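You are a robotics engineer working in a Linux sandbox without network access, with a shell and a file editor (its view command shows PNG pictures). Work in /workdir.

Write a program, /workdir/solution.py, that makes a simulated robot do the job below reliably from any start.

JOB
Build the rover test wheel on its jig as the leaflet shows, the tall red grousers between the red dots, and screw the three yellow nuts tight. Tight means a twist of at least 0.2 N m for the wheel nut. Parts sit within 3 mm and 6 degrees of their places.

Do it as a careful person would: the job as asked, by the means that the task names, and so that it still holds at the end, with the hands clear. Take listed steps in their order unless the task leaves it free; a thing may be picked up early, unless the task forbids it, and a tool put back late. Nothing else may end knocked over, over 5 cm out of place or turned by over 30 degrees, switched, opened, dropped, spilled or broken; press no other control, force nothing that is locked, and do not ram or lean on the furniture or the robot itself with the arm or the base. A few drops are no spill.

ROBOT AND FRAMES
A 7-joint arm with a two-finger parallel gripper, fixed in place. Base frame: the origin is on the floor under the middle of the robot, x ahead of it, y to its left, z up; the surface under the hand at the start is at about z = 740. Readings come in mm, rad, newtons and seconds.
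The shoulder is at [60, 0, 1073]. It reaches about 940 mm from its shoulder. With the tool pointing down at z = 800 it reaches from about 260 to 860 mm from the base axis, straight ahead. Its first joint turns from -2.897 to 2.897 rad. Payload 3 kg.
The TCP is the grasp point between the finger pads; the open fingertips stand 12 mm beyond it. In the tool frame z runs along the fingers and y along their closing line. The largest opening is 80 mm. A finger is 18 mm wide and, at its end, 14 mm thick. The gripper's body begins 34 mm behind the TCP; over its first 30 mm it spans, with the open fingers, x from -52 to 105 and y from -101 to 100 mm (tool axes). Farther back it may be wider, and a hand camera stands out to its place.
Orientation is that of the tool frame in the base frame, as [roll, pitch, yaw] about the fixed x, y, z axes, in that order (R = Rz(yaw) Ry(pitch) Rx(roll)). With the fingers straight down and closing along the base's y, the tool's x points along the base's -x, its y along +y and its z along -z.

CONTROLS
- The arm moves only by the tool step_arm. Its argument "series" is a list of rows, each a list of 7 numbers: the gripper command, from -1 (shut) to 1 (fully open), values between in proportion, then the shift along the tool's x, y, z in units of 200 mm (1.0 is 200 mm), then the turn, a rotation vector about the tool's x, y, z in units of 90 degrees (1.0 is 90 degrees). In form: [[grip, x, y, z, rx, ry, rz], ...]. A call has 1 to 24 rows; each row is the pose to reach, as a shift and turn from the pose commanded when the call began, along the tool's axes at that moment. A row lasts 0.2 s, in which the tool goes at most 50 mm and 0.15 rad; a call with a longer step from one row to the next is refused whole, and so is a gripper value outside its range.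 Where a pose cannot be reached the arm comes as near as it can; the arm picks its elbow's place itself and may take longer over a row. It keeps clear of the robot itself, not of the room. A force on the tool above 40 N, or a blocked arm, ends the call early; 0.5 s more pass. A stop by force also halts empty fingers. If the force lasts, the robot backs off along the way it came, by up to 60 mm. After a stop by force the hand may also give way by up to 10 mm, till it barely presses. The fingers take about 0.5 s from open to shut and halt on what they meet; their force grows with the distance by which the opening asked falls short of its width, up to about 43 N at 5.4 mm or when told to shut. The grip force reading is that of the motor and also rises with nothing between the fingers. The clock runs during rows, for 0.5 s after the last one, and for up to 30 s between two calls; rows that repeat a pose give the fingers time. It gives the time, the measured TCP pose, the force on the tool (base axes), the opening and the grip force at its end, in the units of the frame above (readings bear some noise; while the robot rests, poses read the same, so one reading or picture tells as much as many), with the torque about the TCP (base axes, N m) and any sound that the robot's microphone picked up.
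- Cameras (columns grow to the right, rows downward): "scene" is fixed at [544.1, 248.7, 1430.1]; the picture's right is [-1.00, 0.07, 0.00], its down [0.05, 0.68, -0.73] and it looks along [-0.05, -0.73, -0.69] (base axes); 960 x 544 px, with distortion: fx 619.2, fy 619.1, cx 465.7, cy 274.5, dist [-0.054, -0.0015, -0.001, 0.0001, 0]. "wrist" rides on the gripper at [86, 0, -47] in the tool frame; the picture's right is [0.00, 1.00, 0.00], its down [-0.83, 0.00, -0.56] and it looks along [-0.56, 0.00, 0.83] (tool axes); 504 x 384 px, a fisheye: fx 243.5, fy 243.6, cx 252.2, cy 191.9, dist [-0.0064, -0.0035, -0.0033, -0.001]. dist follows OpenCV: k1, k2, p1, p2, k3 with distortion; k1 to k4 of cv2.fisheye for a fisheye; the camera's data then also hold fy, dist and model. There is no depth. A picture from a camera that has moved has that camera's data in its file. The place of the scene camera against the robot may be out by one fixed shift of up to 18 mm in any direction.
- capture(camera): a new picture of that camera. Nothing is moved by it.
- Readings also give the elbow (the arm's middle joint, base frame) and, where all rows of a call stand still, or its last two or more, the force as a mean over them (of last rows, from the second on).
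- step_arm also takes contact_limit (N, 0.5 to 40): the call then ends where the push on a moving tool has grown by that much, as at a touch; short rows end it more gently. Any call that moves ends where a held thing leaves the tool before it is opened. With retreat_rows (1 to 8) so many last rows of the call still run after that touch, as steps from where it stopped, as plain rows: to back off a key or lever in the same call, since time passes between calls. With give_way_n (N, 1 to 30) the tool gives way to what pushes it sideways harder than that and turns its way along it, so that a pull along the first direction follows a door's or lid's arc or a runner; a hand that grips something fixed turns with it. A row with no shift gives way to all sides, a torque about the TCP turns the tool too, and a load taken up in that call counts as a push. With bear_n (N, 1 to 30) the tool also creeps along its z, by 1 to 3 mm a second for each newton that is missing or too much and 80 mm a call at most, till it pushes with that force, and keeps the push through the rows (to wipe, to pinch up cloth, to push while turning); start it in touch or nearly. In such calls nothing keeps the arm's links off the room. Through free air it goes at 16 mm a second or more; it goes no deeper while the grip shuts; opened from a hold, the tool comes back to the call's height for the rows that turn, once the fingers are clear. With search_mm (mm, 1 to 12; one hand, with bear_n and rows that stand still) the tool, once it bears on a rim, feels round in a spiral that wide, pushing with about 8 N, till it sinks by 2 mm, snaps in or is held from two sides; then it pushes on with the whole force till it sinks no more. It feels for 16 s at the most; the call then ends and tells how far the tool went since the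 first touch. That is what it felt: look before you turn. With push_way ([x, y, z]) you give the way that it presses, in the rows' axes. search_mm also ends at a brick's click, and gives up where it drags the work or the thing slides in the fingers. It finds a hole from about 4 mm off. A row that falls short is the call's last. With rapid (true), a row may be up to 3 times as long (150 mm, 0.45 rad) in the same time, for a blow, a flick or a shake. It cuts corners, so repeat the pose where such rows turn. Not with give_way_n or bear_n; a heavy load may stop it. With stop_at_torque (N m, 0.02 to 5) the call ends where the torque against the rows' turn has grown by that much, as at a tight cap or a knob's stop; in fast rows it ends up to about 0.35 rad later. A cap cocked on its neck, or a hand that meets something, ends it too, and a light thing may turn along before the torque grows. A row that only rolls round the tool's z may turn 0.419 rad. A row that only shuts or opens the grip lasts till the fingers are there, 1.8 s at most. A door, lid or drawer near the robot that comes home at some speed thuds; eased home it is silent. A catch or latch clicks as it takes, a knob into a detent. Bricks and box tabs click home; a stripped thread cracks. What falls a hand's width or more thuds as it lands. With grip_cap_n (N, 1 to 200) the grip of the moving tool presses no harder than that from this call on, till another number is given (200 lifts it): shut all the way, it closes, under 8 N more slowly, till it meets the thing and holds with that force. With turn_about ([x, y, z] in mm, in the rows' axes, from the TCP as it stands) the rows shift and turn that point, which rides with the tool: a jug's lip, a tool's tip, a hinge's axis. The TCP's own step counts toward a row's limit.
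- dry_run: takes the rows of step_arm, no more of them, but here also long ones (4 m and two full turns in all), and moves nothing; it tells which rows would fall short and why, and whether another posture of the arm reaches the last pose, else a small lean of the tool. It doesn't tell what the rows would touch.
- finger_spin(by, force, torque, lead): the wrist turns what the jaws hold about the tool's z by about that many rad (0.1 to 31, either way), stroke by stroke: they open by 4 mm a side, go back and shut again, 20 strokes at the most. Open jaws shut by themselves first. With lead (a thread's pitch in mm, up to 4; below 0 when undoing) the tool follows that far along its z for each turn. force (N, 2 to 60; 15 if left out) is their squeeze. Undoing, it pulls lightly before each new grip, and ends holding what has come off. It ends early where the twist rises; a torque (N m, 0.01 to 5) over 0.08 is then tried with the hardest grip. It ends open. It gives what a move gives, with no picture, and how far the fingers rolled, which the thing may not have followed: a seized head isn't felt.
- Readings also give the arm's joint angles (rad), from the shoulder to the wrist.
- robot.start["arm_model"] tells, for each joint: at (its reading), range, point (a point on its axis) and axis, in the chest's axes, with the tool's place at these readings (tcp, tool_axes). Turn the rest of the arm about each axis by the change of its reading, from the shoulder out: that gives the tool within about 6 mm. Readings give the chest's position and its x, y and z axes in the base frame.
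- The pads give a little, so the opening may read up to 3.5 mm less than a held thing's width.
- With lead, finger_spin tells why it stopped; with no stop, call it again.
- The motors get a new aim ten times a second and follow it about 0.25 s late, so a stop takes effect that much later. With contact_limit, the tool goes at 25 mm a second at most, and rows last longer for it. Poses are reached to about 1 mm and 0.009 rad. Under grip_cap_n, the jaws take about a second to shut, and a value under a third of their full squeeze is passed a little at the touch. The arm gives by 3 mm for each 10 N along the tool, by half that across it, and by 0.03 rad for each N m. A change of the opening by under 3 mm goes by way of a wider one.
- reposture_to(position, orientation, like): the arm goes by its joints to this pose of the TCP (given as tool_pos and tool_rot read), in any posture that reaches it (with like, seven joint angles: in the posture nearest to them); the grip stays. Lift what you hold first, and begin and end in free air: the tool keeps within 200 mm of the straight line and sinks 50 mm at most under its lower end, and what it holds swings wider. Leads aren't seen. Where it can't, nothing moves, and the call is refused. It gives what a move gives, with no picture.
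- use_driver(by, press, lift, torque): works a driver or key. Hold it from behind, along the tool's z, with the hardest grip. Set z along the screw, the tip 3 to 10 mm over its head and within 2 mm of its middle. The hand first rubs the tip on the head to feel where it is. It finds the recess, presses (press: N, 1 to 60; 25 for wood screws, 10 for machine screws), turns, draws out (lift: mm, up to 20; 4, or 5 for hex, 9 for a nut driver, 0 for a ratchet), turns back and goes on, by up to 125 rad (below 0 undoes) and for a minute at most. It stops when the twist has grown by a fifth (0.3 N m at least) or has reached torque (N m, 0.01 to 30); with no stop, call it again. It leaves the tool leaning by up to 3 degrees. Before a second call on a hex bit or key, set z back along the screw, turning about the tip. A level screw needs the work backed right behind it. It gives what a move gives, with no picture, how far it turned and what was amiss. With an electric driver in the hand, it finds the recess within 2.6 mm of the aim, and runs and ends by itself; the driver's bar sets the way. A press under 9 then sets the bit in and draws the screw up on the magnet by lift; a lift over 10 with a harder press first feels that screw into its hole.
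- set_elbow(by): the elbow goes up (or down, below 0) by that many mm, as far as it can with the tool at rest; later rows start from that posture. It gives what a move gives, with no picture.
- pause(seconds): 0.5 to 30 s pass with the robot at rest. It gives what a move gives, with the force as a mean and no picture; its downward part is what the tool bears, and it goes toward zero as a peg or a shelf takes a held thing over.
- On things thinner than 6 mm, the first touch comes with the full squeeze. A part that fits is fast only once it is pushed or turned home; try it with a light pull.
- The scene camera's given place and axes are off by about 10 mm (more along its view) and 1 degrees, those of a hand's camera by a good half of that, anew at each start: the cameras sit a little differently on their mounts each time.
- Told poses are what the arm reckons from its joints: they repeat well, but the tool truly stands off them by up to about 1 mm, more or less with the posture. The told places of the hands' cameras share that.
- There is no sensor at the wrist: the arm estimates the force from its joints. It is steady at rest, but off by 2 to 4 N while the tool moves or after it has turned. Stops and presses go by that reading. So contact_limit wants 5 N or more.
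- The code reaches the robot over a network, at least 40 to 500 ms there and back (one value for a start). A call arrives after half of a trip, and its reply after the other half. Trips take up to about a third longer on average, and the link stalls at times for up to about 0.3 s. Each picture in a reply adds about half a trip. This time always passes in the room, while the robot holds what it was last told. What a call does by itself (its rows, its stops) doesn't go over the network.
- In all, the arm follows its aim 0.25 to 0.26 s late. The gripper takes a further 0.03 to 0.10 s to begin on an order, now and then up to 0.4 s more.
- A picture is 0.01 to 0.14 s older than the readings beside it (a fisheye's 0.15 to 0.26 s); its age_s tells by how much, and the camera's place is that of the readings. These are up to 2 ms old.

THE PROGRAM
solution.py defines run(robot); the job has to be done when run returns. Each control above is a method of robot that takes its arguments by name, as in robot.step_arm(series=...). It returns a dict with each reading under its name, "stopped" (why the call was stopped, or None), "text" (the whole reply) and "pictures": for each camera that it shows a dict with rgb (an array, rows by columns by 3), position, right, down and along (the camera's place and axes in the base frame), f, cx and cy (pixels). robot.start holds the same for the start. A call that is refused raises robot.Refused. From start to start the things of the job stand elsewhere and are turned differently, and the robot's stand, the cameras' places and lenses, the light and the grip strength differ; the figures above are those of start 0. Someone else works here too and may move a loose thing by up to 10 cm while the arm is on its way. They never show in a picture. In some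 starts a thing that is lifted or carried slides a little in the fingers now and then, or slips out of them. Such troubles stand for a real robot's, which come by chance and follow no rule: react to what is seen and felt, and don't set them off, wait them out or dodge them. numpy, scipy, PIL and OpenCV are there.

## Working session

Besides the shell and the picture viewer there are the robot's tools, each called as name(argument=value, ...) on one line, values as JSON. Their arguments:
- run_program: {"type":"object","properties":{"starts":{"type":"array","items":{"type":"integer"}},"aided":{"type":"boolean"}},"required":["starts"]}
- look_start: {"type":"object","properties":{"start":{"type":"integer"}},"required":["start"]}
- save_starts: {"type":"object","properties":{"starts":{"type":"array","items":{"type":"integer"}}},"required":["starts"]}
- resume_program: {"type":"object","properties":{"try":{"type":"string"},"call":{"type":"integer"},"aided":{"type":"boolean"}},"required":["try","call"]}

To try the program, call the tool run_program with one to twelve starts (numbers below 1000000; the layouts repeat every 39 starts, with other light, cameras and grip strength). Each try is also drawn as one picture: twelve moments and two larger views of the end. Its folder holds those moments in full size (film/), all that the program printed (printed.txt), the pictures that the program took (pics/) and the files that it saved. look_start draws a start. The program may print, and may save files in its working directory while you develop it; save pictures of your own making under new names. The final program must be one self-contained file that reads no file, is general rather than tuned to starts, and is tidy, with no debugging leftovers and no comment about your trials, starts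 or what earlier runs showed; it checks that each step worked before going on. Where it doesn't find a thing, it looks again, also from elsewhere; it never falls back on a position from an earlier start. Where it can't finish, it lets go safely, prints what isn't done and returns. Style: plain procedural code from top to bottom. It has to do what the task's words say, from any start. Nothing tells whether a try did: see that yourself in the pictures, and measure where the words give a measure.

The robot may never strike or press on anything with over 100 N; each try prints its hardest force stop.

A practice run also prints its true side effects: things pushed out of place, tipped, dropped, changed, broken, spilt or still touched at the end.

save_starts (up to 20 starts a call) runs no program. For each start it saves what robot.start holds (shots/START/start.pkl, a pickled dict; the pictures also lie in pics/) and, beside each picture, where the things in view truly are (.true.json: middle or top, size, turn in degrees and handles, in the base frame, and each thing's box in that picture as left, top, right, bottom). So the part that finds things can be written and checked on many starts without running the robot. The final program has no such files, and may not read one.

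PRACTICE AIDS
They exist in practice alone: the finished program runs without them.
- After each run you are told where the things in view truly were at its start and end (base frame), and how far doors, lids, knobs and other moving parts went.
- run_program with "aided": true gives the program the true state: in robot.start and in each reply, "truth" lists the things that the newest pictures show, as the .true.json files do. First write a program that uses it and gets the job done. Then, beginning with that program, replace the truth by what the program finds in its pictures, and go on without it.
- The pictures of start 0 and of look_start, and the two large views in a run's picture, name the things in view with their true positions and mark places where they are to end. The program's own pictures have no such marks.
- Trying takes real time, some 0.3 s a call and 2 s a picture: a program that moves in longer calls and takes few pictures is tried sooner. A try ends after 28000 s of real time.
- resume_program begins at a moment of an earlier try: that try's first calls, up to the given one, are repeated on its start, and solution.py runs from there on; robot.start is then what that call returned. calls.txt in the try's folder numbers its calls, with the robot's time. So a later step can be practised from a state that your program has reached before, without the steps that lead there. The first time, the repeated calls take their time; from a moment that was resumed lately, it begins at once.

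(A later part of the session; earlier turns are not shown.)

```bash
cd /workdir && wc -l src/*.py && cat src/10_head.py src/20_models.py
```

```text
  100 src/10_head.py
  171 src/20_models.py
  268 src/30_vision.py
   47 src/35_calibration.py
  124 src/40_arm.py
   89 src/50_stock.py
  136 src/60_plan.py
  216 src/70_handling.py
   72 src/80_run.py
 1223 total
"""Builds the rover test wheel on its jig.

Order of the leaflet: hub flange, slotted rim, three tall grousers, six low
grousers, keeper disc, three nuts.  Every thing is found by fitting a model of
its edges to the pictures of the hand camera, which is calibrated first.
Lengths are mm, angles degrees unless they are joint angles or rotation
vectors, and a pose is a 4 x 4 matrix in the base frame.
"""
import itertools

import cv2
import numpy as np
from numpy.linalg import inv, norm
from scipy.ndimage import gaussian_filter1d
from scipy.optimize import least_squares
from scipy.spatial.transform import Rotation

TABLE = 740.0
SHOULDER = np.array([60.0, 0.0, 1073.0])
STUD_RADIUS = 32.0          # of the circle that the three studs stand on
STUD_TOP = 105.0            # heights over the foot of the jig
FLANGE_SEAT = 30.0
RIM_SEAT = 38.0
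KEEPER_SEAT = 88.0
NUT_SEAT = 92.0
THREAD_START = 98.0         # the foot of a nut that rests on the thread
PITCH = 1.0
SLOT_BACK = 48.5            # from the rim's axis to the back of a grouser
SLOT_FLOOR = 5.0
LENGTH = {"tall": 37.5, "low": 25.5}
COUNT = {"flange": 1, "rim": 1, "tall": 3, "low": 6, "keeper": 1, "nut": 3}     # in the leaflet's order
NAMES = {"flange": "hub flange", "rim": "slotted rim", "tall": "tall grouser",
         "low": "low grouser", "keeper": "keeper disc", "nut": "wheel nut"}

state = {}


# ---------------------------------------------------------------- poses

def frame(x=0.0, y=0.0, z=0.0, yaw=0.0, pitch=0.0, roll=0.0):
    pose = np.eye(4)
    pose[:3, :3] = Rotation.from_euler("xyz", [roll, pitch, yaw], degrees=True).as_matrix()
    pose[:3, 3] = x, y, z
    return pose


def step_pose(step):
    """Pose (or poses) of a shift and a rotation vector."""
    step = np.asarray(step, float)
    pose = np.tile(np.eye(4), step.shape[:-1] + (1, 1))
    pose[..., :3, :3] = Rotation.from_rotvec(step[..., 3:]).as_matrix()
    pose[..., :3, 3] = step[..., :3]
    return pose


def step_between(a, b):
    """Shift and rotation vector from pose a to pose b, in the axes of a."""
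    change = inv(a) @ b
    return np.r_[change[:3, 3], Rotation.from_matrix(change[:3, :3]).as_rotvec()]


def is_near(a, b, distance, angle):
    step = step_between(a, b)
    return norm(step[:3]) < distance and np.degrees(norm(step[3:])) < angle


def apply(pose, points):
    return points @ np.swapaxes(pose[..., :3, :3], -1, -2) + pose[..., None, :3, 3]


def shifted(pose, x=0.0, y=0.0, z=0.0):
    pose = pose.copy()
    pose[:3, 3] += x, y, z
    return pose


def unit(vectors):
    return vectors / (norm(vectors, axis=-1, keepdims=True) + 1e-9)


def heading(angle):
    return np.array([np.cos(np.radians(angle)), np.sin(np.radians(angle)), 0.0])


def angle_of(vector):
    return np.degrees(np.arctan2(vector[1], vector[0]))


def wrap(angle, period=360.0):
    return (angle + period / 2) % period - period / 2


def tilt_of(pose):
    return np.degrees(np.arccos(np.clip(pose[2, 2], -1, 1)))


def spread(x, y, z, about_x, about_y, about_z):
    return np.r_[x, y, z, np.radians([about_x, about_y, about_z])]


# ---------------------------------------------------------------- models
# A solid is ("box", x0, x1, y0, y1, z0, z1) or ("tube", x, y, inner, outer, z0, z1).
# An edge sample is a row of point, tangent, the normals of its two faces and,
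# for the outline of a cylinder, the signed radius.

def line_edge(a, b, normal, other_normal, gap):
    a, b = np.array(a, float), np.array(b, float)
    count = max(1, int(norm(b - a) / gap))
    return [np.r_[a + (b - a) * (k + 0.5) / count, unit(b - a), normal, other_normal, 0]
            for k in range(count)]


def circle_edge(x, y, z, radius, up, outward, gap):
    count = max(8, int(2 * np.pi * radius / gap))
    return [np.r_[[x, y, z] + radius * heading(a), heading(a + 90), 0, 0, up, outward * heading(a), 0]
            for a in np.arange(count) * 360 / count]


def solid_edges(solid, gap):
    rows = []
    if solid[0] == "tube":
        _, x, y, inner, outer, low, high = solid
        rows += circle_edge(x, y, high, outer, 1, 1, gap) + circle_edge(x, y, low, outer, -1, 1, gap)
        if inner:
            rows += circle_edge(x, y, high, inner, 1, 0, gap) + circle_edge(x, y, low, inner, -1, 0, gap)
        for z in np.arange(low + gap, high - gap / 2, gap):
            rows += [np.r_[x, y, z, 0, 0, 1, np.zeros(6), side * outer] for side in (-1, 1)]
        return rows
    limits, axes = np.reshape(solid[1:], (3, 2)).astype(float), np.eye(3)
    for along, i, j in itertools.product(range(3), (0, 1), (0, 1)):
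        u, v = (along + 1) % 3, (along + 2) % 3
        corner = axes[u] * limits[u, i] + axes[v] * limits[v, j]
        a, b = (corner + axes[along] * end for end in limits[along])
        rows += line_edge(a, b, axes[u] * (2 * i - 1), axes[v] * (2 * j - 1), gap)
    return rows


def distance_to(solids, points):
    """Distance of points from the solids, negative inside."""
    nearest = np.full(points.shape[:-1], np.inf)
    x, y, z = points[..., 0], points[..., 1], points[..., 2]
    for shape, a, b, c, d, low, high in solids:
        gaps = [np.maximum(low - z, z - high)]
        if shape == "box":
            gaps += [np.maximum(a - x, x - b), np.maximum(c - y, y - d)]
        else:
            radius = np.hypot(x - a, y - b)
            gaps.append(np.maximum(c - radius, radius - d) if c else radius - d)
        outside = np.sqrt(sum(np.maximum(gap, 0) ** 2 for gap in gaps))
        nearest = np.minimum(nearest, outside + np.minimum(np.maximum.reduce(gaps), 0))
    return nearest


def skin_of(solids, gap):
    """Points at most gap apart all over the solids' surfaces."""
    points = []
    for shape, a, b, c, d, low, high in solids:
        spans = [(a, b), (c, d), (low, high)] if shape == "box" else [(c, d), (0, 2 * np.pi * d), (low, high)]
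        u, v, z = np.meshgrid(*[np.linspace(first, last, int((last - first) / gap) + 2) for first, last in spans])
        if shape == "tube":
            u, v = a + u * np.cos(v / d), b + u * np.sin(v / d)
        outside = np.ones(z.shape, bool)
        outside[1:-1, 1:-1, 1:-1] = False
        points.append(np.column_stack([u[outside], v[outside], z[outside]]))
    return np.vstack(points)


def make_model(solids, gap, colour, turn, marks=(), rests=None):
    """turn is the smallest turn about z that maps the thing onto itself (0: any);
    rests are the poses in which it can lie on a surface, the upright one first."""
    edges = np.array([row for solid in solids for row in solid_edges(solid, gap)])
    for normal, other in ((6, 9), (9, 6)):
        beyond = edges[:, :3] + 0.2 * edges[:, normal:normal + 3] - 0.2 * edges[:, other:other + 3]
        above = beyond + 0.4 * edges[:, other:other + 3]
        flush = (distance_to(solids, beyond) < 0) & (distance_to(solids, above) > 0)
        edges = edges[~flush]
    hull = edges[edges[:, 12] == 0, :3]
    low, high = hull.min(0), hull.max(0)
    random = np.random.default_rng(0)
    body = random.uniform(low, high, (4000, 3))
    edges = random.permutation(np.vstack([edges, *marks]))
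    return dict(solids=solids, edges=edges, marks=marks, hull=hull, skin=skin_of(solids, 1.8),
                body=body[distance_to(solids, body) < -0.4][:50], middle=(low + high) / 2,
                size=norm(high - low) / 2, colour=colour, turn=turn, rests=rests or [np.eye(4)])


def hole_marks(z):
    return [circle_edge(*(STUD_RADIUS * heading(a))[:2], z, 3.35, 1, 0, 1.2) for a in (0, 120, 240)]


def rim_marks():
    up = [0, 0, 1]
    outline = [(60, 1.8), (53.7, 1.8), (53.7, 5.35), (48.1, 5.35)]
    outline += [(r, -side) for r, side in reversed(outline)]
    marks = hole_marks(4.7)
    for a in range(0, 360, 40):
        corners = apply(frame(yaw=a), np.array([(r, side, 50.0) for r, side in outline]))
        marks += [line_edge(p, q, up, up, 2.5) for p, q in zip(corners, corners[1:])]
    for a, side in itertools.product((0, 120, 240), (-12.5, 12.5)):
        marks.append(circle_edge(*(52 * heading(a + side))[:2], 50.1, 3.1, 1, 0, 1.5))
    return marks


def leaflet_marks():
    front = [-1, 0, 0]
    return ([line_edge((0, y, 8), (0, y, 269), front, front, 14) for y in (-67, 67)]
            + [line_edge((0, -200, z), (0, 200, z), front, front, 14) for z in (94.5, 182.5, 269)])


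def grouser_model(kind, colour):
    length = LENGTH[kind]
    droop = np.degrees(np.arctan2(3.3, length - 4.7))
    on_side = frame(z=4.8 + 4.7 * np.sin(np.radians(droop)), pitch=droop, roll=90)
    return make_model([("box", 0, 4.7, -4.8, 4.8, 0, 45), ("box", 4.7, length, -1.5, 1.5, 0, 45)],
                      1.5, colour, 360, rests=[np.eye(4), on_side, frame(pitch=-90)])


MODELS = {
    "jig": make_model(
        [("box", -65, 65, -65, 65, 0, 6), ("tube", 0, 0, 0, 41.3, 6, 29.3)]
        + [("tube", *(STUD_RADIUS * heading(a))[:2], 0, 2.9, 29.3, STUD_TOP) for a in (0, 120, 240)]
        + [("tube", x, y, 0, 4, 6, 9) for x in (-55, 55) for y in (-55, 55)], 4, None, 360),
    "board": make_model([("box", -140, 140, -80, 80, 0, 6)], 7, "grey", 180),
    "clip": make_model([("box", 6.5, 22, -5.5, 5.5, 0, 10)], 4, None, 360),
    "leaflet": make_model([("box", 0, 3, -210, 210, 0, 300)], 14, None, 360, leaflet_marks(),
                          [frame(z=5, pitch=30)]),
    "flange": make_model([("tube", 0, 0, 0, 41, 0, 8), ("tube", 0, 0, 0, 13.8, 8, 22.5)],
                         4, "blue", 120, hole_marks(8)),
    "rim": make_model([("tube", 0, 0, 43.3, 60.1, 0, 50), ("tube", 0, 0, 14.4, 43.3, 0, 4.7)],
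                      5, None, 120, rim_marks()),
    "keeper": make_model([("tube", 0, 0, 0, 57.9, 0, 4.2), ("tube", 0, 0, 0, 12.4, 4.2, 16.5)],
                         4, "green", 120, hole_marks(4.2)),
    "tall": grouser_model("tall", "red"),
    "low": grouser_model("low", "black"),
    "nut": make_model([("tube", 0, 0, 3.1, 7, 0, 14), ("tube", 0, 0, 3.1, 12.8, 14, 26)], 2, "yellow", 0,
                      rests=[np.eye(4), frame(z=12.8, pitch=90), frame(z=26, pitch=180)]),
}
CLIPS = [frame(x, y, 6) for x in (-46, 21, 88) for y in (-52, 0, 52)]
CAMERA = frame(85.7, 0, -46.6, pitch=-34.23) @ frame(yaw=90)


def hand_solids(opening):
    """The hand in the tool frame: finger tips, finger roots, body, and the boxes on its two sides."""
    half = opening / 2
    solids = []
    for inner, outer, width, back, front in ((0, 14, 9, -6, 11.5), (6, 19, 10, -14, -6), (8, 25, 10.5, -34, -14)):
        solids += [("box", -width, width, half + inner, half + outer, back, front),
                   ("box", -width, width, -half - outer, -half - inner, back, front)]
    return solids + [("box", -22, 22, -102, 102, -105, -34), ("box", -52, 33, -32, 32, -105, -34),
                     ("box", 70, 106, -16, 16, -80, -34)]


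def middle_of(kind, pose):
    return pose[..., :3, :3] @ MODELS[kind]["middle"] + pose[..., :3, 3]


def twins(kind, pose):
    """All the poses in which the thing looks and fits the same."""
    if kind in LENGTH:
        return [pose, pose @ frame(z=45, roll=180)]
    return [pose @ frame(yaw=a) for a in range(0, 360, MODELS[kind]["turn"] or 15)]


def misfit(kind, pose, wanted):
    """Distance and angle between two poses of a thing."""
    distance = norm(middle_of(kind, pose) - middle_of(kind, wanted))
    if kind == "nut":
        return distance, tilt_of(inv(wanted) @ pose)
    return distance, min(np.degrees(norm(step_between(wanted, twin)[3:])) for twin in twins(kind, pose))
```

```bash
cd /workdir && cat src/30_vision.py src/35_calibration.py
```

```text
# ---------------------------------------------------------------- pictures

def project(view, points):
    local = (points - view["camera"][:3, 3]) @ view["camera"][:3, :3]
    radius = np.hypot(local[..., 0], local[..., 1]) + 1e-9
    k = view["dist"]
    if view["fisheye"]:
        a = np.minimum(np.arctan2(radius, local[..., 2]), 1.5)
        a2 = a * a
        reach = a * (1 + a2 * (k[0] + a2 * (k[1] + a2 * (k[2] + a2 * k[3]))))
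    else:
        a = np.minimum(radius / np.maximum(local[..., 2], 1e-3), 1.5)
        reach = a * (1 + a * a * (k[0] + a * a * k[1]))
    return local[..., :2] * (reach / radius)[..., None] * view["f"] + view["c"]


def pixels_at(image, places):
    column = np.clip(places[..., 0] + 0.5, 0, image.shape[1] - 1).astype(int)
    row = np.clip(places[..., 1] + 0.5, 0, image.shape[0] - 1).astype(int)
    return image[row, column]


def edge_field(image, blur, floor):
    """Per pixel, the direction of the gradient as a doubled angle, of length near 1 on clear edges."""
    smooth = cv2.GaussianBlur(image, (0, 0), blur)
    gx, gy = (cv2.Sobel(smooth, cv2.CV_32F, *order) / 8 for order in ((1, 0), (0, 1)))
    xx, yy, xy = (gx * gx).sum(2), (gy * gy).sum(2), (gx * gy).sum(2)
    floor = floor * (0.5 + smooth.mean(2) / 100)
    return np.dstack([xx - yy, 2 * xy]) / (xx + yy + floor ** 2)[..., None]


def colour_map(view, colour):
    """Per pixel, from 0 to 1, how well it has the colour."""
    if colour not in view:
        image = cv2.GaussianBlur(view["image"], (0, 0), 0.8) / view["white"]
        hue, saturation, value = cv2.split(cv2.cvtColor(image + 0.03, cv2.COLOR_RGB2HSV))
        if colour == "grey":
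            fit = np.clip((0.8 - value) / 0.2, 0, 1)
        elif colour == "black":
            around = cv2.morphologyEx(value, cv2.MORPH_CLOSE, np.ones((91, 91), np.uint8))
            fit = np.clip((0.85 - value / around) / 0.35, 0, 1) * np.clip((0.5 - saturation) / 0.15, 0, 1)
        else:
            middle, width = {"red": (0, 20), "yellow": (47, 20), "green": (130, 40), "blue": (218, 35)}[colour]
            fit = np.clip((width - abs(wrap(hue - middle))) / 8, 0, 1) * np.clip((saturation - 0.2) / 0.15, 0, 1)
        view[colour] = fit.astype(np.float32)
    return view[colour]


def told_camera(picture):
    pose = frame(*picture["position"])
    axes = np.column_stack([picture["right"], picture["down"], picture["along"]])
    pose[:3, :3] = Rotation.from_matrix(axes).as_matrix()
    return pose


def mount_view(view):
    """Places a view of the hand camera by the present calibration, and masks the hand in it."""
    view["tool"] = shifted(view["told"], *-state["camera_shift"]) @ inv(CAMERA)
    view["camera"] = view["tool"] @ CAMERA @ step_pose(state["mount"])
    rows, columns = np.indices(view["free"].shape)
    hand = (np.hypot(columns - view["c"][0], rows - view["c"][1]) > 1.01 * view["f"][0]).astype(np.uint8)
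    for solid in hand_solids(view["opening"])[:7]:
        outline = apply(view["tool"], np.array(solid_edges(solid, 4))[:, :3])
        hull = cv2.convexHull(project(view, outline).astype(np.int32))
        if solid[4] - solid[3] < 100:
            cv2.fillConvexPoly(hand, hull, 1)
    front = project(view, apply(view["tool"], np.array([(22.0, y, -34) for y in range(-102, 103, 12)])))
    cv2.fillPoly(hand, [np.vstack([front, [front[-1, 0], 999], [front[0, 0], 999]]).astype(np.int32)], 1)
    margin = 7 if state["mount"].any() else 41
    view["free"][3:-3, 3:-3] = 1 - cv2.dilate(hand, np.ones((margin, margin), np.uint8))[3:-3, 3:-3]


def make_view(picture, opening):
    image = picture["rgb"].astype(np.float32)
    pale = image[(image.min(2) > 0.72 * image.max(2)) & (image.max(2) > 60)]
    white = np.median(pale, axis=0) if len(pale) > 500 else np.full(3, 120.0)
    view = dict(image=image, white=white.astype(np.float32), field=edge_field(image, 1.0, 2.5),
                free=np.zeros(image.shape[:2], np.float32), told=told_camera(picture),
                camera=told_camera(picture), opening=opening, fisheye=picture["model"] == "fisheye",
                f=np.array([picture["f"], picture["fy"]]), c=np.array([picture["cx"], picture["cy"]]),
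                dist=picture["dist"])
    view["free"][3:-3, 3:-3] = 1
    if view["fisheye"]:
        mount_view(view)
    return view


# ---------------------------------------------------------------- fitting models to pictures

def facing_edges(edges, eye):
    """Places of the edge samples for an eye (or eyes) in the model's frame, and which of them face it."""
    rays = eye[..., None, :] - edges[:, :3]
    facing = ((rays * edges[:, 6:9]).sum(-1) > 0) | ((rays * edges[:, 9:12]).sum(-1) > 0) | (edges[:, 12] != 0)
    sideways = unit(rays[..., [1, 0, 2]] * [-1, 1, 0])
    return edges[:, :3] + edges[:, 12:] * sideways, facing


def visible_edges(kind, pose, eye, others=()):
    """Points and tangents, in the model's frame, of the edges that nothing hides from the eye."""
    model = MODELS[kind]
    eye = apply(inv(pose), eye)[0]
    points, facing = facing_edges(model["edges"], eye)
    points, tangents = points[facing], model["edges"][facing, 3:6]
    steps = np.r_[1.2:12:1.2, 12:100:2.5]
    rays = points[:, None] + unit(eye - points)[:, None] * steps[:, None]
    clear = distance_to(model["solids"], rays).min(1) > -0.25
    for other in others:
        shape = MODELS[other["kind"]]
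        apart = norm(middle_of(other["kind"], other["pose"]) - middle_of(kind, pose))
        if apart < model["size"] + shape["size"] + 90:
            clear &= distance_to(shape["solids"], apply(inv(other["pose"]) @ pose, rays[:, 2:])).min(1) > -0.4
    return points[clear], tangents[clear]


def edge_normals(view, points, tangents):
    places = project(view, points)
    along = unit(project(view, points + 0.2 * tangents) - places)
    return places, along[..., ::-1] * [-1, 1]


def agreement(field, normals):
    nx, ny = normals[..., 0], normals[..., 1]
    return field[..., 0] * (nx * nx - ny * ny) + field[..., 1] * 2 * nx * ny


def colour_share(kind, poses, view):
    model = MODELS[kind]
    places = project(view, apply(poses, model["body"]))
    free = pixels_at(view["free"], places)
    return (pixels_at(colour_map(view, model["colour"]), places) * free).sum(-1) / (free.sum(-1) + 1)


def quick_score(kind, poses, views, marks_only=False):
    """How well each of many poses fits the views; hidden edges are only roughly left out."""
    edges = np.vstack(MODELS[kind]["marks"]) if marks_only else MODELS[kind]["edges"][:160]
    total = np.zeros(len(poses))
    for view in views:
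        points, facing = facing_edges(edges, apply(inv(poses), view["camera"][None, :3, 3])[:, 0])
        places, normals = edge_normals(view, apply(poses, points), edges[:, 3:6] @ poses[:, :3, :3].swapaxes(1, 2))
        counted = facing * pixels_at(view["free"], places)
        total += (agreement(pixels_at(view["field"], places), normals) * counted).sum(1) / (counted.sum(1) + 15)
        if MODELS[kind]["colour"]:
            total += 0.5 * colour_share(kind, poses, view)
    return total / len(views)


def anneal(kind, pose, views, reach, pivot, count=300):
    """Random search about a pose, over steps of about reach in the pivot's frame."""
    random = np.random.default_rng(1)
    best = np.zeros((1, 6))
    for scale, number, keep in ((1, 3 * count, 30), (0.4, count, 20), (0.2, count, 10), (0.1, count, 5), (0.05, count, 1)):
        steps = best[random.integers(len(best), size=number)] + random.uniform(-1, 1, (number, 6)) * reach * scale
        steps = np.vstack([best, steps])
        scores = quick_score(kind, pivot @ step_pose(steps) @ inv(pivot) @ pose, views)
        best = steps[np.argsort(-scores)[:keep]]
    return best[0]


def match_edges(view, pose, points, tangents, window):
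    """Looks across each edge sample, window pixels either way, for the edge in the picture."""
    places, normals = edge_normals(view, apply(pose, points), tangents @ pose[:3, :3].T)
    inside = pixels_at(view["free"], places) > 0
    points, places, normals = points[inside], places[inside], normals[inside]
    if not len(points):
        return dict(view=view, points=points, places=places, normals=normals, weights=np.zeros(0))
    offsets = np.arange(-window - 1.5, window + 1.51, 0.25)
    line = (places[:, None] + offsets[:, None] * normals[:, None]).astype(np.float32)
    along = (normals[:, None, ::-1] * [-1, 1]).astype(np.float32)
    profile = sum(cv2.remap(view["image"], line + k * along, None, cv2.INTER_CUBIC,
                            borderMode=cv2.BORDER_REPLICATE) for k in (-1, 0, 1)) / 3
    slope = norm(gaussian_filter1d(profile, 2.2, axis=1, order=1), axis=2)[:, 5:-5] * 4
    offsets = offsets[6:-6]
    before, here, after = slope[:, :-2], slope[:, 1:-1], slope[:, 2:]
    peaks = np.sqrt(here) * (here >= before) * (here > after) * np.exp(-(offsets / window) ** 2)
    at = np.arange(len(points)), peaks.argmax(1)
    fraction = (before[at] - after[at]) / (2 * (before[at] - 2 * here[at] + after[at]) - 1e-9)
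    places = places + normals * (offsets[at[1]] + 0.25 * np.clip(fraction, -1, 1))[:, None]
    weights = np.clip(1.5 * agreement(pixels_at(view["field"], places), normals) - 0.3, 0, 1) * (peaks[at] > 0)
    return dict(view=view, points=points, places=places, normals=normals, weights=weights)


def edge_errors(match, poses):
    return ((project(match["view"], apply(poses, match["points"])) - match["places"]) * match["normals"]).sum(-1)


def fit(kind, pose, views, reach, others=(), pivot=None, search=True):
    """Best pose within about reach of the given one, and how well the pictures bear it out.

    reach is in the axes of pivot, by default the base's axes at the thing's middle."""
    if pivot is None:
        pivot = frame(*middle_of(kind, pose))
    local = inv(pivot) @ pose
    step = anneal(kind, pose, views, reach, pivot) if search else np.zeros(6)
    probes = np.diag(spread(0.05, 0.05, 0.05, 0.05, 0.05, 0.05))
    prior = np.diag(1 / (reach + 1e-6) ** 2)
    pose = pivot @ step_pose(step) @ local
    edges = [visible_edges(kind, pose, view["camera"][:3, 3], others) for view in views]
    for window in (4, 3, 2, 1.5, 1.5):
        matches = [match_edges(view, pose, *seen, window) for view, seen in zip(views, edges)]
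        weights = np.concatenate([match["weights"] for match in matches])
        for _ in range(3):
            poses = pivot @ step_pose(np.vstack([step, step + probes])) @ local
            errors = np.concatenate([edge_errors(match, poses) for match in matches], axis=1)
            slopes = (errors[1:] - errors[0]) / probes.diagonal()[:, None]
            trusted = slopes * weights / (1 + (errors[0] / (0.3 * window)) ** 2)
            step = step - np.linalg.solve(trusted @ slopes.T + prior, trusted @ errors[0] + prior @ step)
        pose = pivot @ step_pose(step) @ local
    edge_share = (weights * np.exp(-(errors[0] / 1.0) ** 2)).sum() / (len(weights) + 10)
    colour = np.mean([colour_share(kind, pose, view) for view in views]) if MODELS[kind]["colour"] else 1.0
    return dict(kind=kind, pose=pose, quality=edge_share * min(1.0, colour / 0.6), step=step, matches=matches)


def from_above(views, ground, colour=None):
    """The edge field (or a colour's map) on a level grid of points, as a mean over the views."""
    total, seen = 0, 0.5
    for view in views:
        places = cv2.resize(project(view, cv2.resize(ground, (150, 150))).astype(np.float32), ground.shape[:2])
        free = cv2.remap(view["free"], places, None, cv2.INTER_NEAREST)[..., None]
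        if colour:
            layer = cv2.remap(colour_map(view, colour), places, None, cv2.INTER_LINEAR)[..., None]
        else:
            layer = edge_field(cv2.remap(view["image"], places, None, cv2.INTER_LINEAR), 0.9, 4.0)
        total, seen = total + layer * free, seen + free
    return total / seen


def sweep(kind, rest, views, centre, radius, count):
    """The count likeliest places of a thing that lies in the pose rest, within radius of centre."""
    model = MODELS[kind]
    cell = np.clip(model["size"] / 20, 1.5, 4)
    half, border = int(radius / cell), int(model["size"] / cell) + 2
    ticks = np.arange(-half - border, half + border + 1) * cell
    ground = np.dstack([*np.meshgrid(ticks + centre[0], ticks + centre[1]), np.zeros((len(ticks),) * 2)])
    rest = shifted(rest, *-middle_of(kind, rest)[:2], TABLE)
    points, tangents = visible_edges(kind, rest, np.array([0, 0, TABLE + 1000.0]))
    points, tangents = apply(rest, points), tangents @ rest[:3, :3].T
    level = abs(tangents[:, 2]) < 0.9
    points, normals = points[level][:90], unit(tangents[level][:90, [1, 0, 2]] * [-1, 1, 0])
    body = apply(rest, model["body"][:25])
    heights = np.round(points[:, 2] / (2 * cell))
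    fields = {height: cv2.split(from_above(views, ground + [0, 0, points[heights == height, 2].mean()]))
              for height in set(heights)}
    if model["colour"]:
        tint = from_above(views, ground + [0, 0, body[:, 2].mean()], model["colour"])[..., 0]

    def window(image, point):
        column, row = np.round(point[:2] / cell).astype(int) + border
        return image[row:row + 2 * half + 1, column:column + 2 * half + 1]

    best = np.full((2 * half + 1,) * 2, -1, np.float32)
    best_yaw = np.zeros_like(best)
    turn = max(model["turn"], 1) if abs(rest[2, 2]) > 0.99 else 360
    for yaw in np.arange(0, turn, np.degrees(2 * cell / model["size"])):
        turned = frame(yaw=yaw)
        score = np.zeros_like(best)
        for point, (nx, ny, _), height in zip(apply(turned, points), apply(turned, normals), heights):
            for part, share in zip(fields[height], (nx * nx - ny * ny, 2 * nx * ny)):
                cv2.scaleAdd(window(part, point), share / len(points), score, score)
        for point in apply(turned, body) if model["colour"] else ():
            cv2.scaleAdd(window(tint, point), 0.6 / len(body), score, score)
        best_yaw[score > best] = yaw
        best = np.maximum(best, score)
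    poses = []
    for _ in range(count):
        row, column = np.unravel_index(best.argmax(), best.shape)
        poses.append(frame(*ground[row + border, column + border], yaw=best_yaw[row, column]) @ rest)
        cv2.circle(best, (int(column), int(row)), int(min(20, 0.7 * model["size"]) / cell), -1, -1)
    return poses
def best_of(fits):
    return max(fits, key=lambda found: found["quality"])


def aim_point(view):
    """Where the camera's axis meets the table."""
    camera = view["camera"]
    return camera[:3, 3] + camera[:3, 2] * (TABLE - camera[2, 3]) / camera[2, 2]


def spot_jig(view, centre, radius):
    """The jig in a view whose camera is only roughly placed."""
    reach = spread(6, 6, 10, 1, 1, 4)
    plate = best_of(fit("jig", pose, [view], reach) for pose in sweep("jig", np.eye(4), [view], centre, radius, 3))
    return best_of(fit("jig", plate["pose"] @ frame(yaw=yaw), [view], reach / 2) for yaw in (0, 90, 180, 270))


def solve_mount(pose, matches):
    """Sets the hand camera's mount so that one level pose of the jig agrees with all views; returns that pose."""
    pose = frame(*pose[:2, 3], TABLE, angle_of(pose[:, 0]))
    prior = np.r_[spread(10, 10, 10, 1, 1, 1), spread(50, 50, 0.1, 0.01, 0.01, 20)]

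    def errors(numbers):
        rows = [0.3 * numbers / prior]
        for match in matches:
            match["view"]["camera"] = match["view"]["tool"] @ CAMERA @ step_pose(numbers[:6])
            rows.append(edge_errors(match, pose @ step_pose(numbers[6:])) * np.sqrt(match["weights"]))
        return np.concatenate(rows)

    numbers = least_squares(errors, np.r_[state["mount"], np.zeros(6)], x_scale=prior).x
    numbers = least_squares(errors, numbers, x_scale=prior, loss="soft_l1", f_scale=0.4).x
    state["mount"] = numbers[:6]
    return pose @ step_pose(numbers[6:])


def calibrate(views, centre):
    """Finds how the hand camera sits on its mount from views of the jig; returns the jig."""
    sights = [spot_jig(view, centre, 60) for view in views]
    jig = best_of(sights)
    sights = [s for s in sights if s["quality"] > 0.6 * jig["quality"] and misfit("jig", s["pose"], jig["pose"])[1] < 10]
    for reach in (spread(4, 4, 4, 1, 1, 2), spread(1, 1, 1, 0.2, 0.2, 0.5), spread(1, 1, 1, 0.2, 0.2, 0.5)):
        pose = solve_mount(jig["pose"], [sight["matches"][0] for sight in sights if sight["quality"] > 0.3])
        for view in views:
            mount_view(view)
        sights = [fit("jig", pose, [view], reach, search=reach[0] > 2) for view in views]
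    note("mount", deg(state["mount"]), [(round(float(s["quality"]), 2), deg(s["step"])[:3].tolist()) for s in sights])  #D
    return fit("jig", pose, views, spread(1, 1, 0, 0, 0, 1), search=False)
```

```bash
cd /workdir && cat src/40_arm.py src/50_stock.py src/60_plan.py
```

```text
# ---------------------------------------------------------------- the arm

DOWN = frame(pitch=180)
ROUND_THE_MAST = [(140, 540, 1100, 30), (185, 500, 1150, 90), (185, 130, 1330, 90), (60, 130, 1330, 60)]


def azimuth_of(point):
    return wrap(angle_of(point - SHOULDER) - 30) + 30


def stretch_of(tool):
    """Distance from the shoulder to the wrist; the straight arm spans 719 mm."""
    flange = tool[:3, 3] - 207 * tool[:3, 2] - SHOULDER
    along = flange @ tool[:3, 2]
    return np.hypot(norm(flange - along * tool[:3, 2]) - 88, along)


def tool_numbers(tool):
    """Position, lean from straight down as a rotation vector, the yaw at which the
    wrist is in the middle of its range, and the twist from there."""
    lean = unit(np.cross([0, 0, -1], tool[:3, 2])) * np.arccos(np.clip(-tool[2, 2], -1, 1))
    yaw = angle_of(Rotation.from_rotvec(-lean).apply(-tool[:3, 0]))
    middle = azimuth_of(tool[:3, 3] - 207 * tool[:3, 2]) + 48
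    return np.r_[tool[:3, 3], lean, middle, wrap(yaw - middle)]


def tool_from(numbers):
    return step_pose(numbers[:6]) @ frame(yaw=numbers[6] + numbers[7]) @ DOWN


def path_through(waypoints, stride=45.0, turn=0.14):
    """Poses at most stride mm and turn rad apart that turn the wrist the way it can go."""
    poses = []
    for start, end in zip(waypoints, waypoints[1:]):
        a, b = tool_numbers(start), tool_numbers(end)
        angle = norm(b[3:6] - a[3:6]) + np.radians(abs((b - a)[6:].sum()))
        count = int(max(norm(b[:3] - a[:3]) / stride, angle / turn)) + 1
        poses += [tool_from(a + (b - a) * (k + 1) / count) for k in range(count)]
    return poses


def record(reply, aim=None):
    """Keeps the readings, and the pose that the arm is told to hold, from which the next rows count."""
    roll, pitch, yaw = np.degrees(reply["tool_rot"])
    tool = frame(*reply["tool_pos"], yaw, pitch, roll)
    if aim is not None and "on the row's line" in (reply["stopped"] or ""):
        aim[:3, 3] = tool[:3, 3]
    elif reply["stopped"]:
        aim = None
    state["aim"] = aim if aim is not None and is_near(tool, aim, 4, 1) else tool.copy()
    state.update(tool=tool, opening=reply["opening"], joints=reply["joint angles"])
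    note_reply(reply)  #D
    return reply


def send(steps, **options):
    """One row for each step (a shift and a rotation vector from the present pose)."""
    rows = [[float(v) for v in (state["grip"] / 40 - 1, *step[:3] / 200, *step[3:] / (np.pi / 2))] for step in steps]
    return record(state["robot"].step_arm(series=rows, **options), state["aim"] @ step_pose(steps[-1]))


def move(*waypoints, stride=45.0, turn=0.14, rest=0, **options):
    """Goes through the waypoints and stays for rest rows. Tells whether nothing stopped it."""
    poses = path_through([state["aim"], *waypoints], stride, turn)
    poses += poses[-1:] * rest
    start = state["aim"]
    for first in range(0, len(poses), 22):
        batch = poses[first:first + 22]
        reply = send([step_between(start, pose) for pose in batch], **options)
        start = batch[-1]
        if reply["stopped"] or not is_near(state["tool"], start, 8, 3):
            return False
    return True


def ease_to(tool, limit):
    """A slow move that makes up for the arm's lag and ends at a touch. Tells whether it got there."""
    state["aim"][:3, 3] = state["tool"][:3, 3]
    return move(tool, stride=5, rest=1, contact_limit=limit)


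def reposture(tool):
    """Goes to the pose by the joints, with the elbow in the arm's upright plane."""
    like = [np.radians(azimuth_of(tool[:3, 3])), 0.4, 0, 1.8, 0, 1, -np.radians(tool_numbers(tool)[7] + 48)]
    try:
        record(state["robot"].reposture_to(position=tool[:3, 3].tolist(), like=[float(v) for v in like],
                                           orientation=Rotation.from_matrix(tool[:3, :3]).as_euler("xyz").tolist()))
    except state["robot"].Refused:
        note("reposture refused")  #D
        return False
    return True


def unfold(tool):
    """First move of the arm. If the forearm is hooked behind the mast on the robot's own stand,
    the hand is led back round the mast and over the shoulder."""
    if not reposture(tool) and azimuth_of(state["tool"][:3, 3]) > 100:
        move(*[frame(*(SHOULDER + radius * heading(azimuth))[:2], height, yaw) @ DOWN
               for azimuth, radius, height, yaw in ROUND_THE_MAST])
        reposture(tool)
    move(tool, rest=1)


def set_grip(opening):
    state["grip"] = min(opening, 80.0)
    send(np.zeros((1, 6)))


def look(camera="wrist"):
    """A picture, once the arm has come to rest."""
    send(np.zeros((1, 6)))
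    reply = state["robot"].capture(camera=camera)
    note_view(reply)  #D
    return make_view(reply["pictures"][camera], state["opening"])


def view_pose(point, turn, distance, lean=0.0):
    """Tool pose from which the hand camera has the point well in view; at turn 0 it looks away from the robot."""
    slant = np.radians(22)
    spot = CAMERA[:3, 3] + distance * np.array([-np.sin(slant), 0, np.cos(slant)])
    tool = frame(*point, yaw=azimuth_of(point) + turn, pitch=lean) @ DOWN @ frame(*-spot)
    while stretch_of(tool) > 700:
        tool = shifted(tool, *-5 * heading(azimuth_of(tool[:3, 3])))
    return tool
# ---------------------------------------------------------------- finding the things
# state["things"] lists all that is known, each as a dict with kind, pose and,
# once it is part of the wheel, placed.

FOUND = 0.3                 # the least quality of a fit that counts as seeing the thing


def things_of(kind):
    return [thing for thing in state["things"] if thing["kind"] == kind]


def all_but(thing):
    return [other for other in state["things"] if other is not thing]


def views_of(kind, pose, views):
    """The three nearest of the views that show the place."""
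    body = apply(pose, MODELS[kind]["body"])
    shares = [pixels_at(view["free"], project(view, body)).mean() for view in views]
    showing = [view for view, share in zip(views, shares) if share >= 0.7 * max(shares)]
    return sorted(showing, key=lambda view: norm(view["camera"][:3, 3] - body.mean(0)))[:3]


def fit_resting(kind, pose, views, others):
    """Fits a thing that rests near the given pose, and finds how its holes and dots are turned."""
    views = views_of(kind, pose, views)
    reach = spread(4, 4, 0.3, 0.1, 0.1, min(300 / MODELS[kind]["size"], 12))
    if kind == "nut" and abs(pose[2, 2]) > 0.9:
        reach[5] = 0
    found = fit(kind, pose, views, reach, others)
    if MODELS[kind]["turn"] == 120:
        poses = np.array([found["pose"] @ frame(yaw=yaw) for yaw in range(-60, 60)])
        found = fit(kind, poses[quick_score(kind, poses, views, marks_only=True).argmax()], views, reach, others, search=False)
    return found


def overlaps(thing, other):
    body = apply(inv(other["pose"]) @ thing["pose"], MODELS[thing["kind"]]["body"])
    return other["kind"] != "clip" and (distance_to(MODELS[other["kind"]]["solids"], body) < 0).mean() > 0.25


def add_best(fits, count):
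    """Takes up to count of the fits into the known things."""
    for found in sorted(fits, key=lambda found: -found["quality"]):
        if count and found["quality"] > FOUND and not any(overlaps(found, other) for other in state["things"]):
            state["things"].append(dict(kind=found["kind"], pose=found["pose"], placed=False))
            count -= 1
            note("found", desc(found))  #D


def level_at(point):
    """Height of what a small thing rests on there: the table, the board or the foot of the jig."""
    plates = things_of("board") + things_of("jig")
    under = np.r_[point[:2], TABLE + 3]
    return TABLE + 6 * any(distance_to(MODELS[plate["kind"]]["solids"], apply(inv(plate["pose"]), under))[0] < 0 for plate in plates)


def candidates(kind, views, centre, radius, count, others):
    poses = [pose for height in ((0, 6) if MODELS[kind]["size"] < 40 else (0,)) for pose in
             sweep(kind, shifted(MODELS[kind]["rests"][0], z=height), views, centre, radius, count)
             if kind not in COUNT or level_at(middle_of(kind, pose)) == TABLE + height]
    return [fit_resting(kind, pose, views, others) for pose in poses]


def search(kind, views, centre, radius):
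    """Looks for the missing things of a kind, upright on the table or on the board."""
    missing = COUNT.get(kind, 1) - len(things_of(kind))
    if missing:
        add_best(candidates(kind, views, centre, radius, missing + 1, state["things"]), missing)


def search_clips(views):
    """Looks for grousers in the clips of the parts board."""
    for board in things_of("board"):
        ways = [pose @ np.array(CLIPS) for pose in twins("board", board["pose"])]
        clips = max(ways, key=lambda poses: sum(quick_score(kind, poses, views).sum() for kind in LENGTH))
        state["things"] += [dict(kind="clip", pose=pose, placed=False) for pose in clips]
        fits = [best_of(fit_resting(kind, pose, views, state["things"]) for kind in LENGTH) for pose in clips]
        for kind in LENGTH:
            add_best([found for found in fits if found["kind"] == kind], COUNT[kind])


def take_stock(views):
    centre = things_of("jig")[0]["pose"][:3, 3]
    for kind in ("leaflet", "rim", "keeper", "flange", "board"):
        search(kind, views, centre, 400)
    search_clips(views)
    for kind in ("nut", "tall", "low"):
        search(kind, views, centre, 400)
# ---------------------------------------------------------------- choosing grips and ways

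# Each grip: point for the TCP, heading of the closing line, width, and how little it is liked.
GRIPS = {
    "flange": [((0, 0, 23), a, 27.5, 0) for a in range(0, 120, 15)],
    "rim": [((-51.7, 0, 46), a, 16.7, 0) for a in (0, 180)],
    "keeper": [((0, 0, 19.2), a, 25, 0) for a in range(0, 120, 15)],
    "nut": [((0, 0, 26), 0, 25, 0)],
    **{kind: [((23, 0, 40), 90, 3, 0), ((23, 0, 40), -90, 3, 2.5)] + [((length / 2, 0, 44), a, length, 4) for a in (0, 180)]
       for kind, length in LENGTH.items()},
}
# The way from the first touch to the seat, and how much of it a part may slide down by itself.
DEPTH = {"flange": STUD_TOP - FLANGE_SEAT, "rim": STUD_TOP - RIM_SEAT, "keeper": STUD_TOP - KEEPER_SEAT,
         "nut": STUD_TOP - THREAD_START, "tall": 45.0, "low": 45.0}
SLIDE = {"flange": 45, "rim": 20, "keeper": 6, "nut": 0, "tall": 33, "low": 33}
PLAY = 13.0                 # the fingers open this much wider than the grip
FINGERS = skin_of(hand_solids(0.1)[:6], 2.5)
BODY = skin_of(hand_solids(0.1)[6:], 6)


def jig_pose():
    return things_of("jig")[0]["pose"]


def is_on_jig(kind, pose):
    return norm((middle_of(kind, pose) - jig_pose()[:3, 3])[:2]) < 75


def height_maps(things):
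    """Heights of the table and the things on a 1 mm grid about the jig, widened by several margins."""
    heights = np.full((1200, 1200), TABLE, np.float32)
    for thing in things:
        points = apply(thing["pose"], MODELS[thing["kind"]]["skin"])
        column, row = np.clip(points[:, :2] - jig_pose()[:2, 3] + 600.5, 0, 1199).astype(int).T
        np.maximum.at(heights, (row, column), points[:, 2].astype(np.float32))
    maps = {margin: cv2.dilate(heights, cv2.getStructuringElement(cv2.MORPH_ELLIPSE, (2 * margin + 1,) * 2))
            for margin in (4, 12)}
    maps[0] = cv2.morphologyEx(heights, cv2.MORPH_CLOSE, np.ones((3, 3), np.uint8))
    return maps


def depth_in(heights, points):
    return (pixels_at(heights, points[:, :2] - jig_pose()[:2, 3] + 600) - points[:, 2]).max()


def rise_of(tool, opening, maps, margins=(0, 4)):
    """How much higher the hand has to be to clear everything."""
    fingers = FINGERS + np.sign(FINGERS) * [0, opening / 2, 0]
    return max(depth_in(maps[margins[0]], apply(tool, fingers)) + 1, depth_in(maps[margins[1]], apply(tool, BODY)) + 3)


def strain_of(tool, slack=0):
    """How little the arm likes a pose."""
    numbers, stretch = tool_numbers(tool), stretch_of(tool)
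    lean = np.degrees(norm(numbers[3:6]))
    if stretch > 712 + slack or lean > 62 + slack:
        return np.inf
    return lean / 10 + max(0, abs(numbers[7]) - 135) / 12 + max(0, stretch - 695) / 8


def seats_for(kind):
    """The places on the wheel that still lack a part of the kind."""
    if kind in LENGTH:
        rim = things_of("rim")[0]["pose"]
        seats = [rim @ frame(yaw=a) @ frame(SLOT_BACK, 0, SLOT_FLOOR)
                 for a in range(0, 360, 40) if (a % 120 == 0) == (kind == "tall")]
    elif kind == "nut":
        seats = [jig_pose() @ frame(yaw=a) @ frame(STUD_RADIUS, 0, THREAD_START) for a in (0, 120, 240)]
    else:
        seats = [jig_pose() @ frame(z=STUD_TOP - DEPTH[kind])]
    return [seat for seat in seats if not any(
        thing["placed"] and misfit(kind, thing["pose"], seat)[0] < 15 for thing in things_of(kind))]


def seat_near(kind, pose):
    return min((twin for seat in seats_for(kind) for twin in twins(kind, seat)),
               key=lambda twin: norm(step_between(twin, pose) * [1, 1, 1, 30, 30, 30]))


def spots_for(kind, maps):
    """Upright poses at the roomiest places of the table between the things of the job."""
    room = cv2.distanceTransform((maps[0] < TABLE + 2).astype(np.uint8), cv2.DIST_L2, 3)
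    spots = []
    for x, y in itertools.product(range(-300, 301, 30), repeat=2):
        spot = jig_pose()[:3, 3] + [x, y, 0]
        if room[y + 600, x + 600] > MODELS[kind]["size"] and cv2.pointPolygonTest(state["ground"], spot[:2], False) > 0:
            spots.append((max(0, abs(norm((spot - SHOULDER)[:2]) - 570) - 100) - min(room[y + 600, x + 600], 110), *spot))
    return [frame(*spot[1:], yaw) for spot in sorted(spots)[:3] for yaw in range(0, MODELS[kind]["turn"] or 1, 30)]


def plan_put(kind, hold, opening, goals, maps, slack=0):
    """Cost, goal and height of letting go for a thing that has the pose hold in the tool frame."""
    best = np.inf, None, 0.0
    poses = [pose for goal in goals for pose in twins(kind, goal)]
    for strain, pose in sorted(((strain_of(pose @ inv(hold), slack), pose) for pose in poses), key=lambda pair: pair[0]):
        if strain >= best[0]:
            break
        rise = max(0.0, rise_of(pose @ inv(hold), opening, maps))
        if rise <= SLIDE[kind] * is_on_jig(kind, pose) + slack and strain + rise / 10 < best[0]:
            best = strain + rise / 10, pose, rise
    return best


def grips_on(thing):
    """Cost, tool pose and width of each way to take the thing, the likeliest first."""
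    grips = []
    for pose in twins(thing["kind"], thing["pose"]):
        for point, direction, width, dislike in GRIPS[thing["kind"]]:
            across = pose[:3, :3] @ heading(direction)
            if abs(across[2]) < 0.35 and pose[2, 2] > -0.7:
                down = unit(across * across[2] - [0, 0, 1])
                upright = frame(*apply(pose, point)[0])
                upright[:3, :3] = np.column_stack([np.cross(across, down), across, down])
                detour = norm(step_between(state["aim"], upright)[3:]) / 10
                for lean in range(-50, 51, 5):
                    tool = upright @ frame(pitch=lean)
                    grips.append((dislike + detour + strain_of(tool), tool, width))
    return sorted(grips, key=lambda grip: grip[0])


def plan_pick(thing, goals, maps):
    """Tool pose and width of the best grip by which the thing can be taken and brought to a goal, or None."""
    best_cost, best = np.inf, None
    for cost, tool, width in grips_on(thing):
        if cost >= best_cost:
            break
        rise = max(0.0, rise_of(tool, width + PLAY, maps))
        tool = shifted(tool, z=rise)
        hold = inv(tool) @ thing["pose"]
        if rise <= 4 and distance_to(hand_solids(width)[6:], apply(hold, MODELS[thing["kind"]]["hull"])).min() > 2:
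            cost += rise / 3 + np.clip(rise_of(tool, width + PLAY, maps, (4, 12)), 0, 1)
            cost += plan_put(thing["kind"], hold, width + PLAY, goals, maps)[0]
            if cost < best_cost:
                best_cost, best = cost, (tool, width)
    note("plan", desc(thing), "cost %.1f" % best_cost, best and np.array([best[1], np.degrees(norm(tool_numbers(best[0])[3:6])), tool_numbers(best[0])[7], stretch_of(best[0])]).round())  #D
    return best
```

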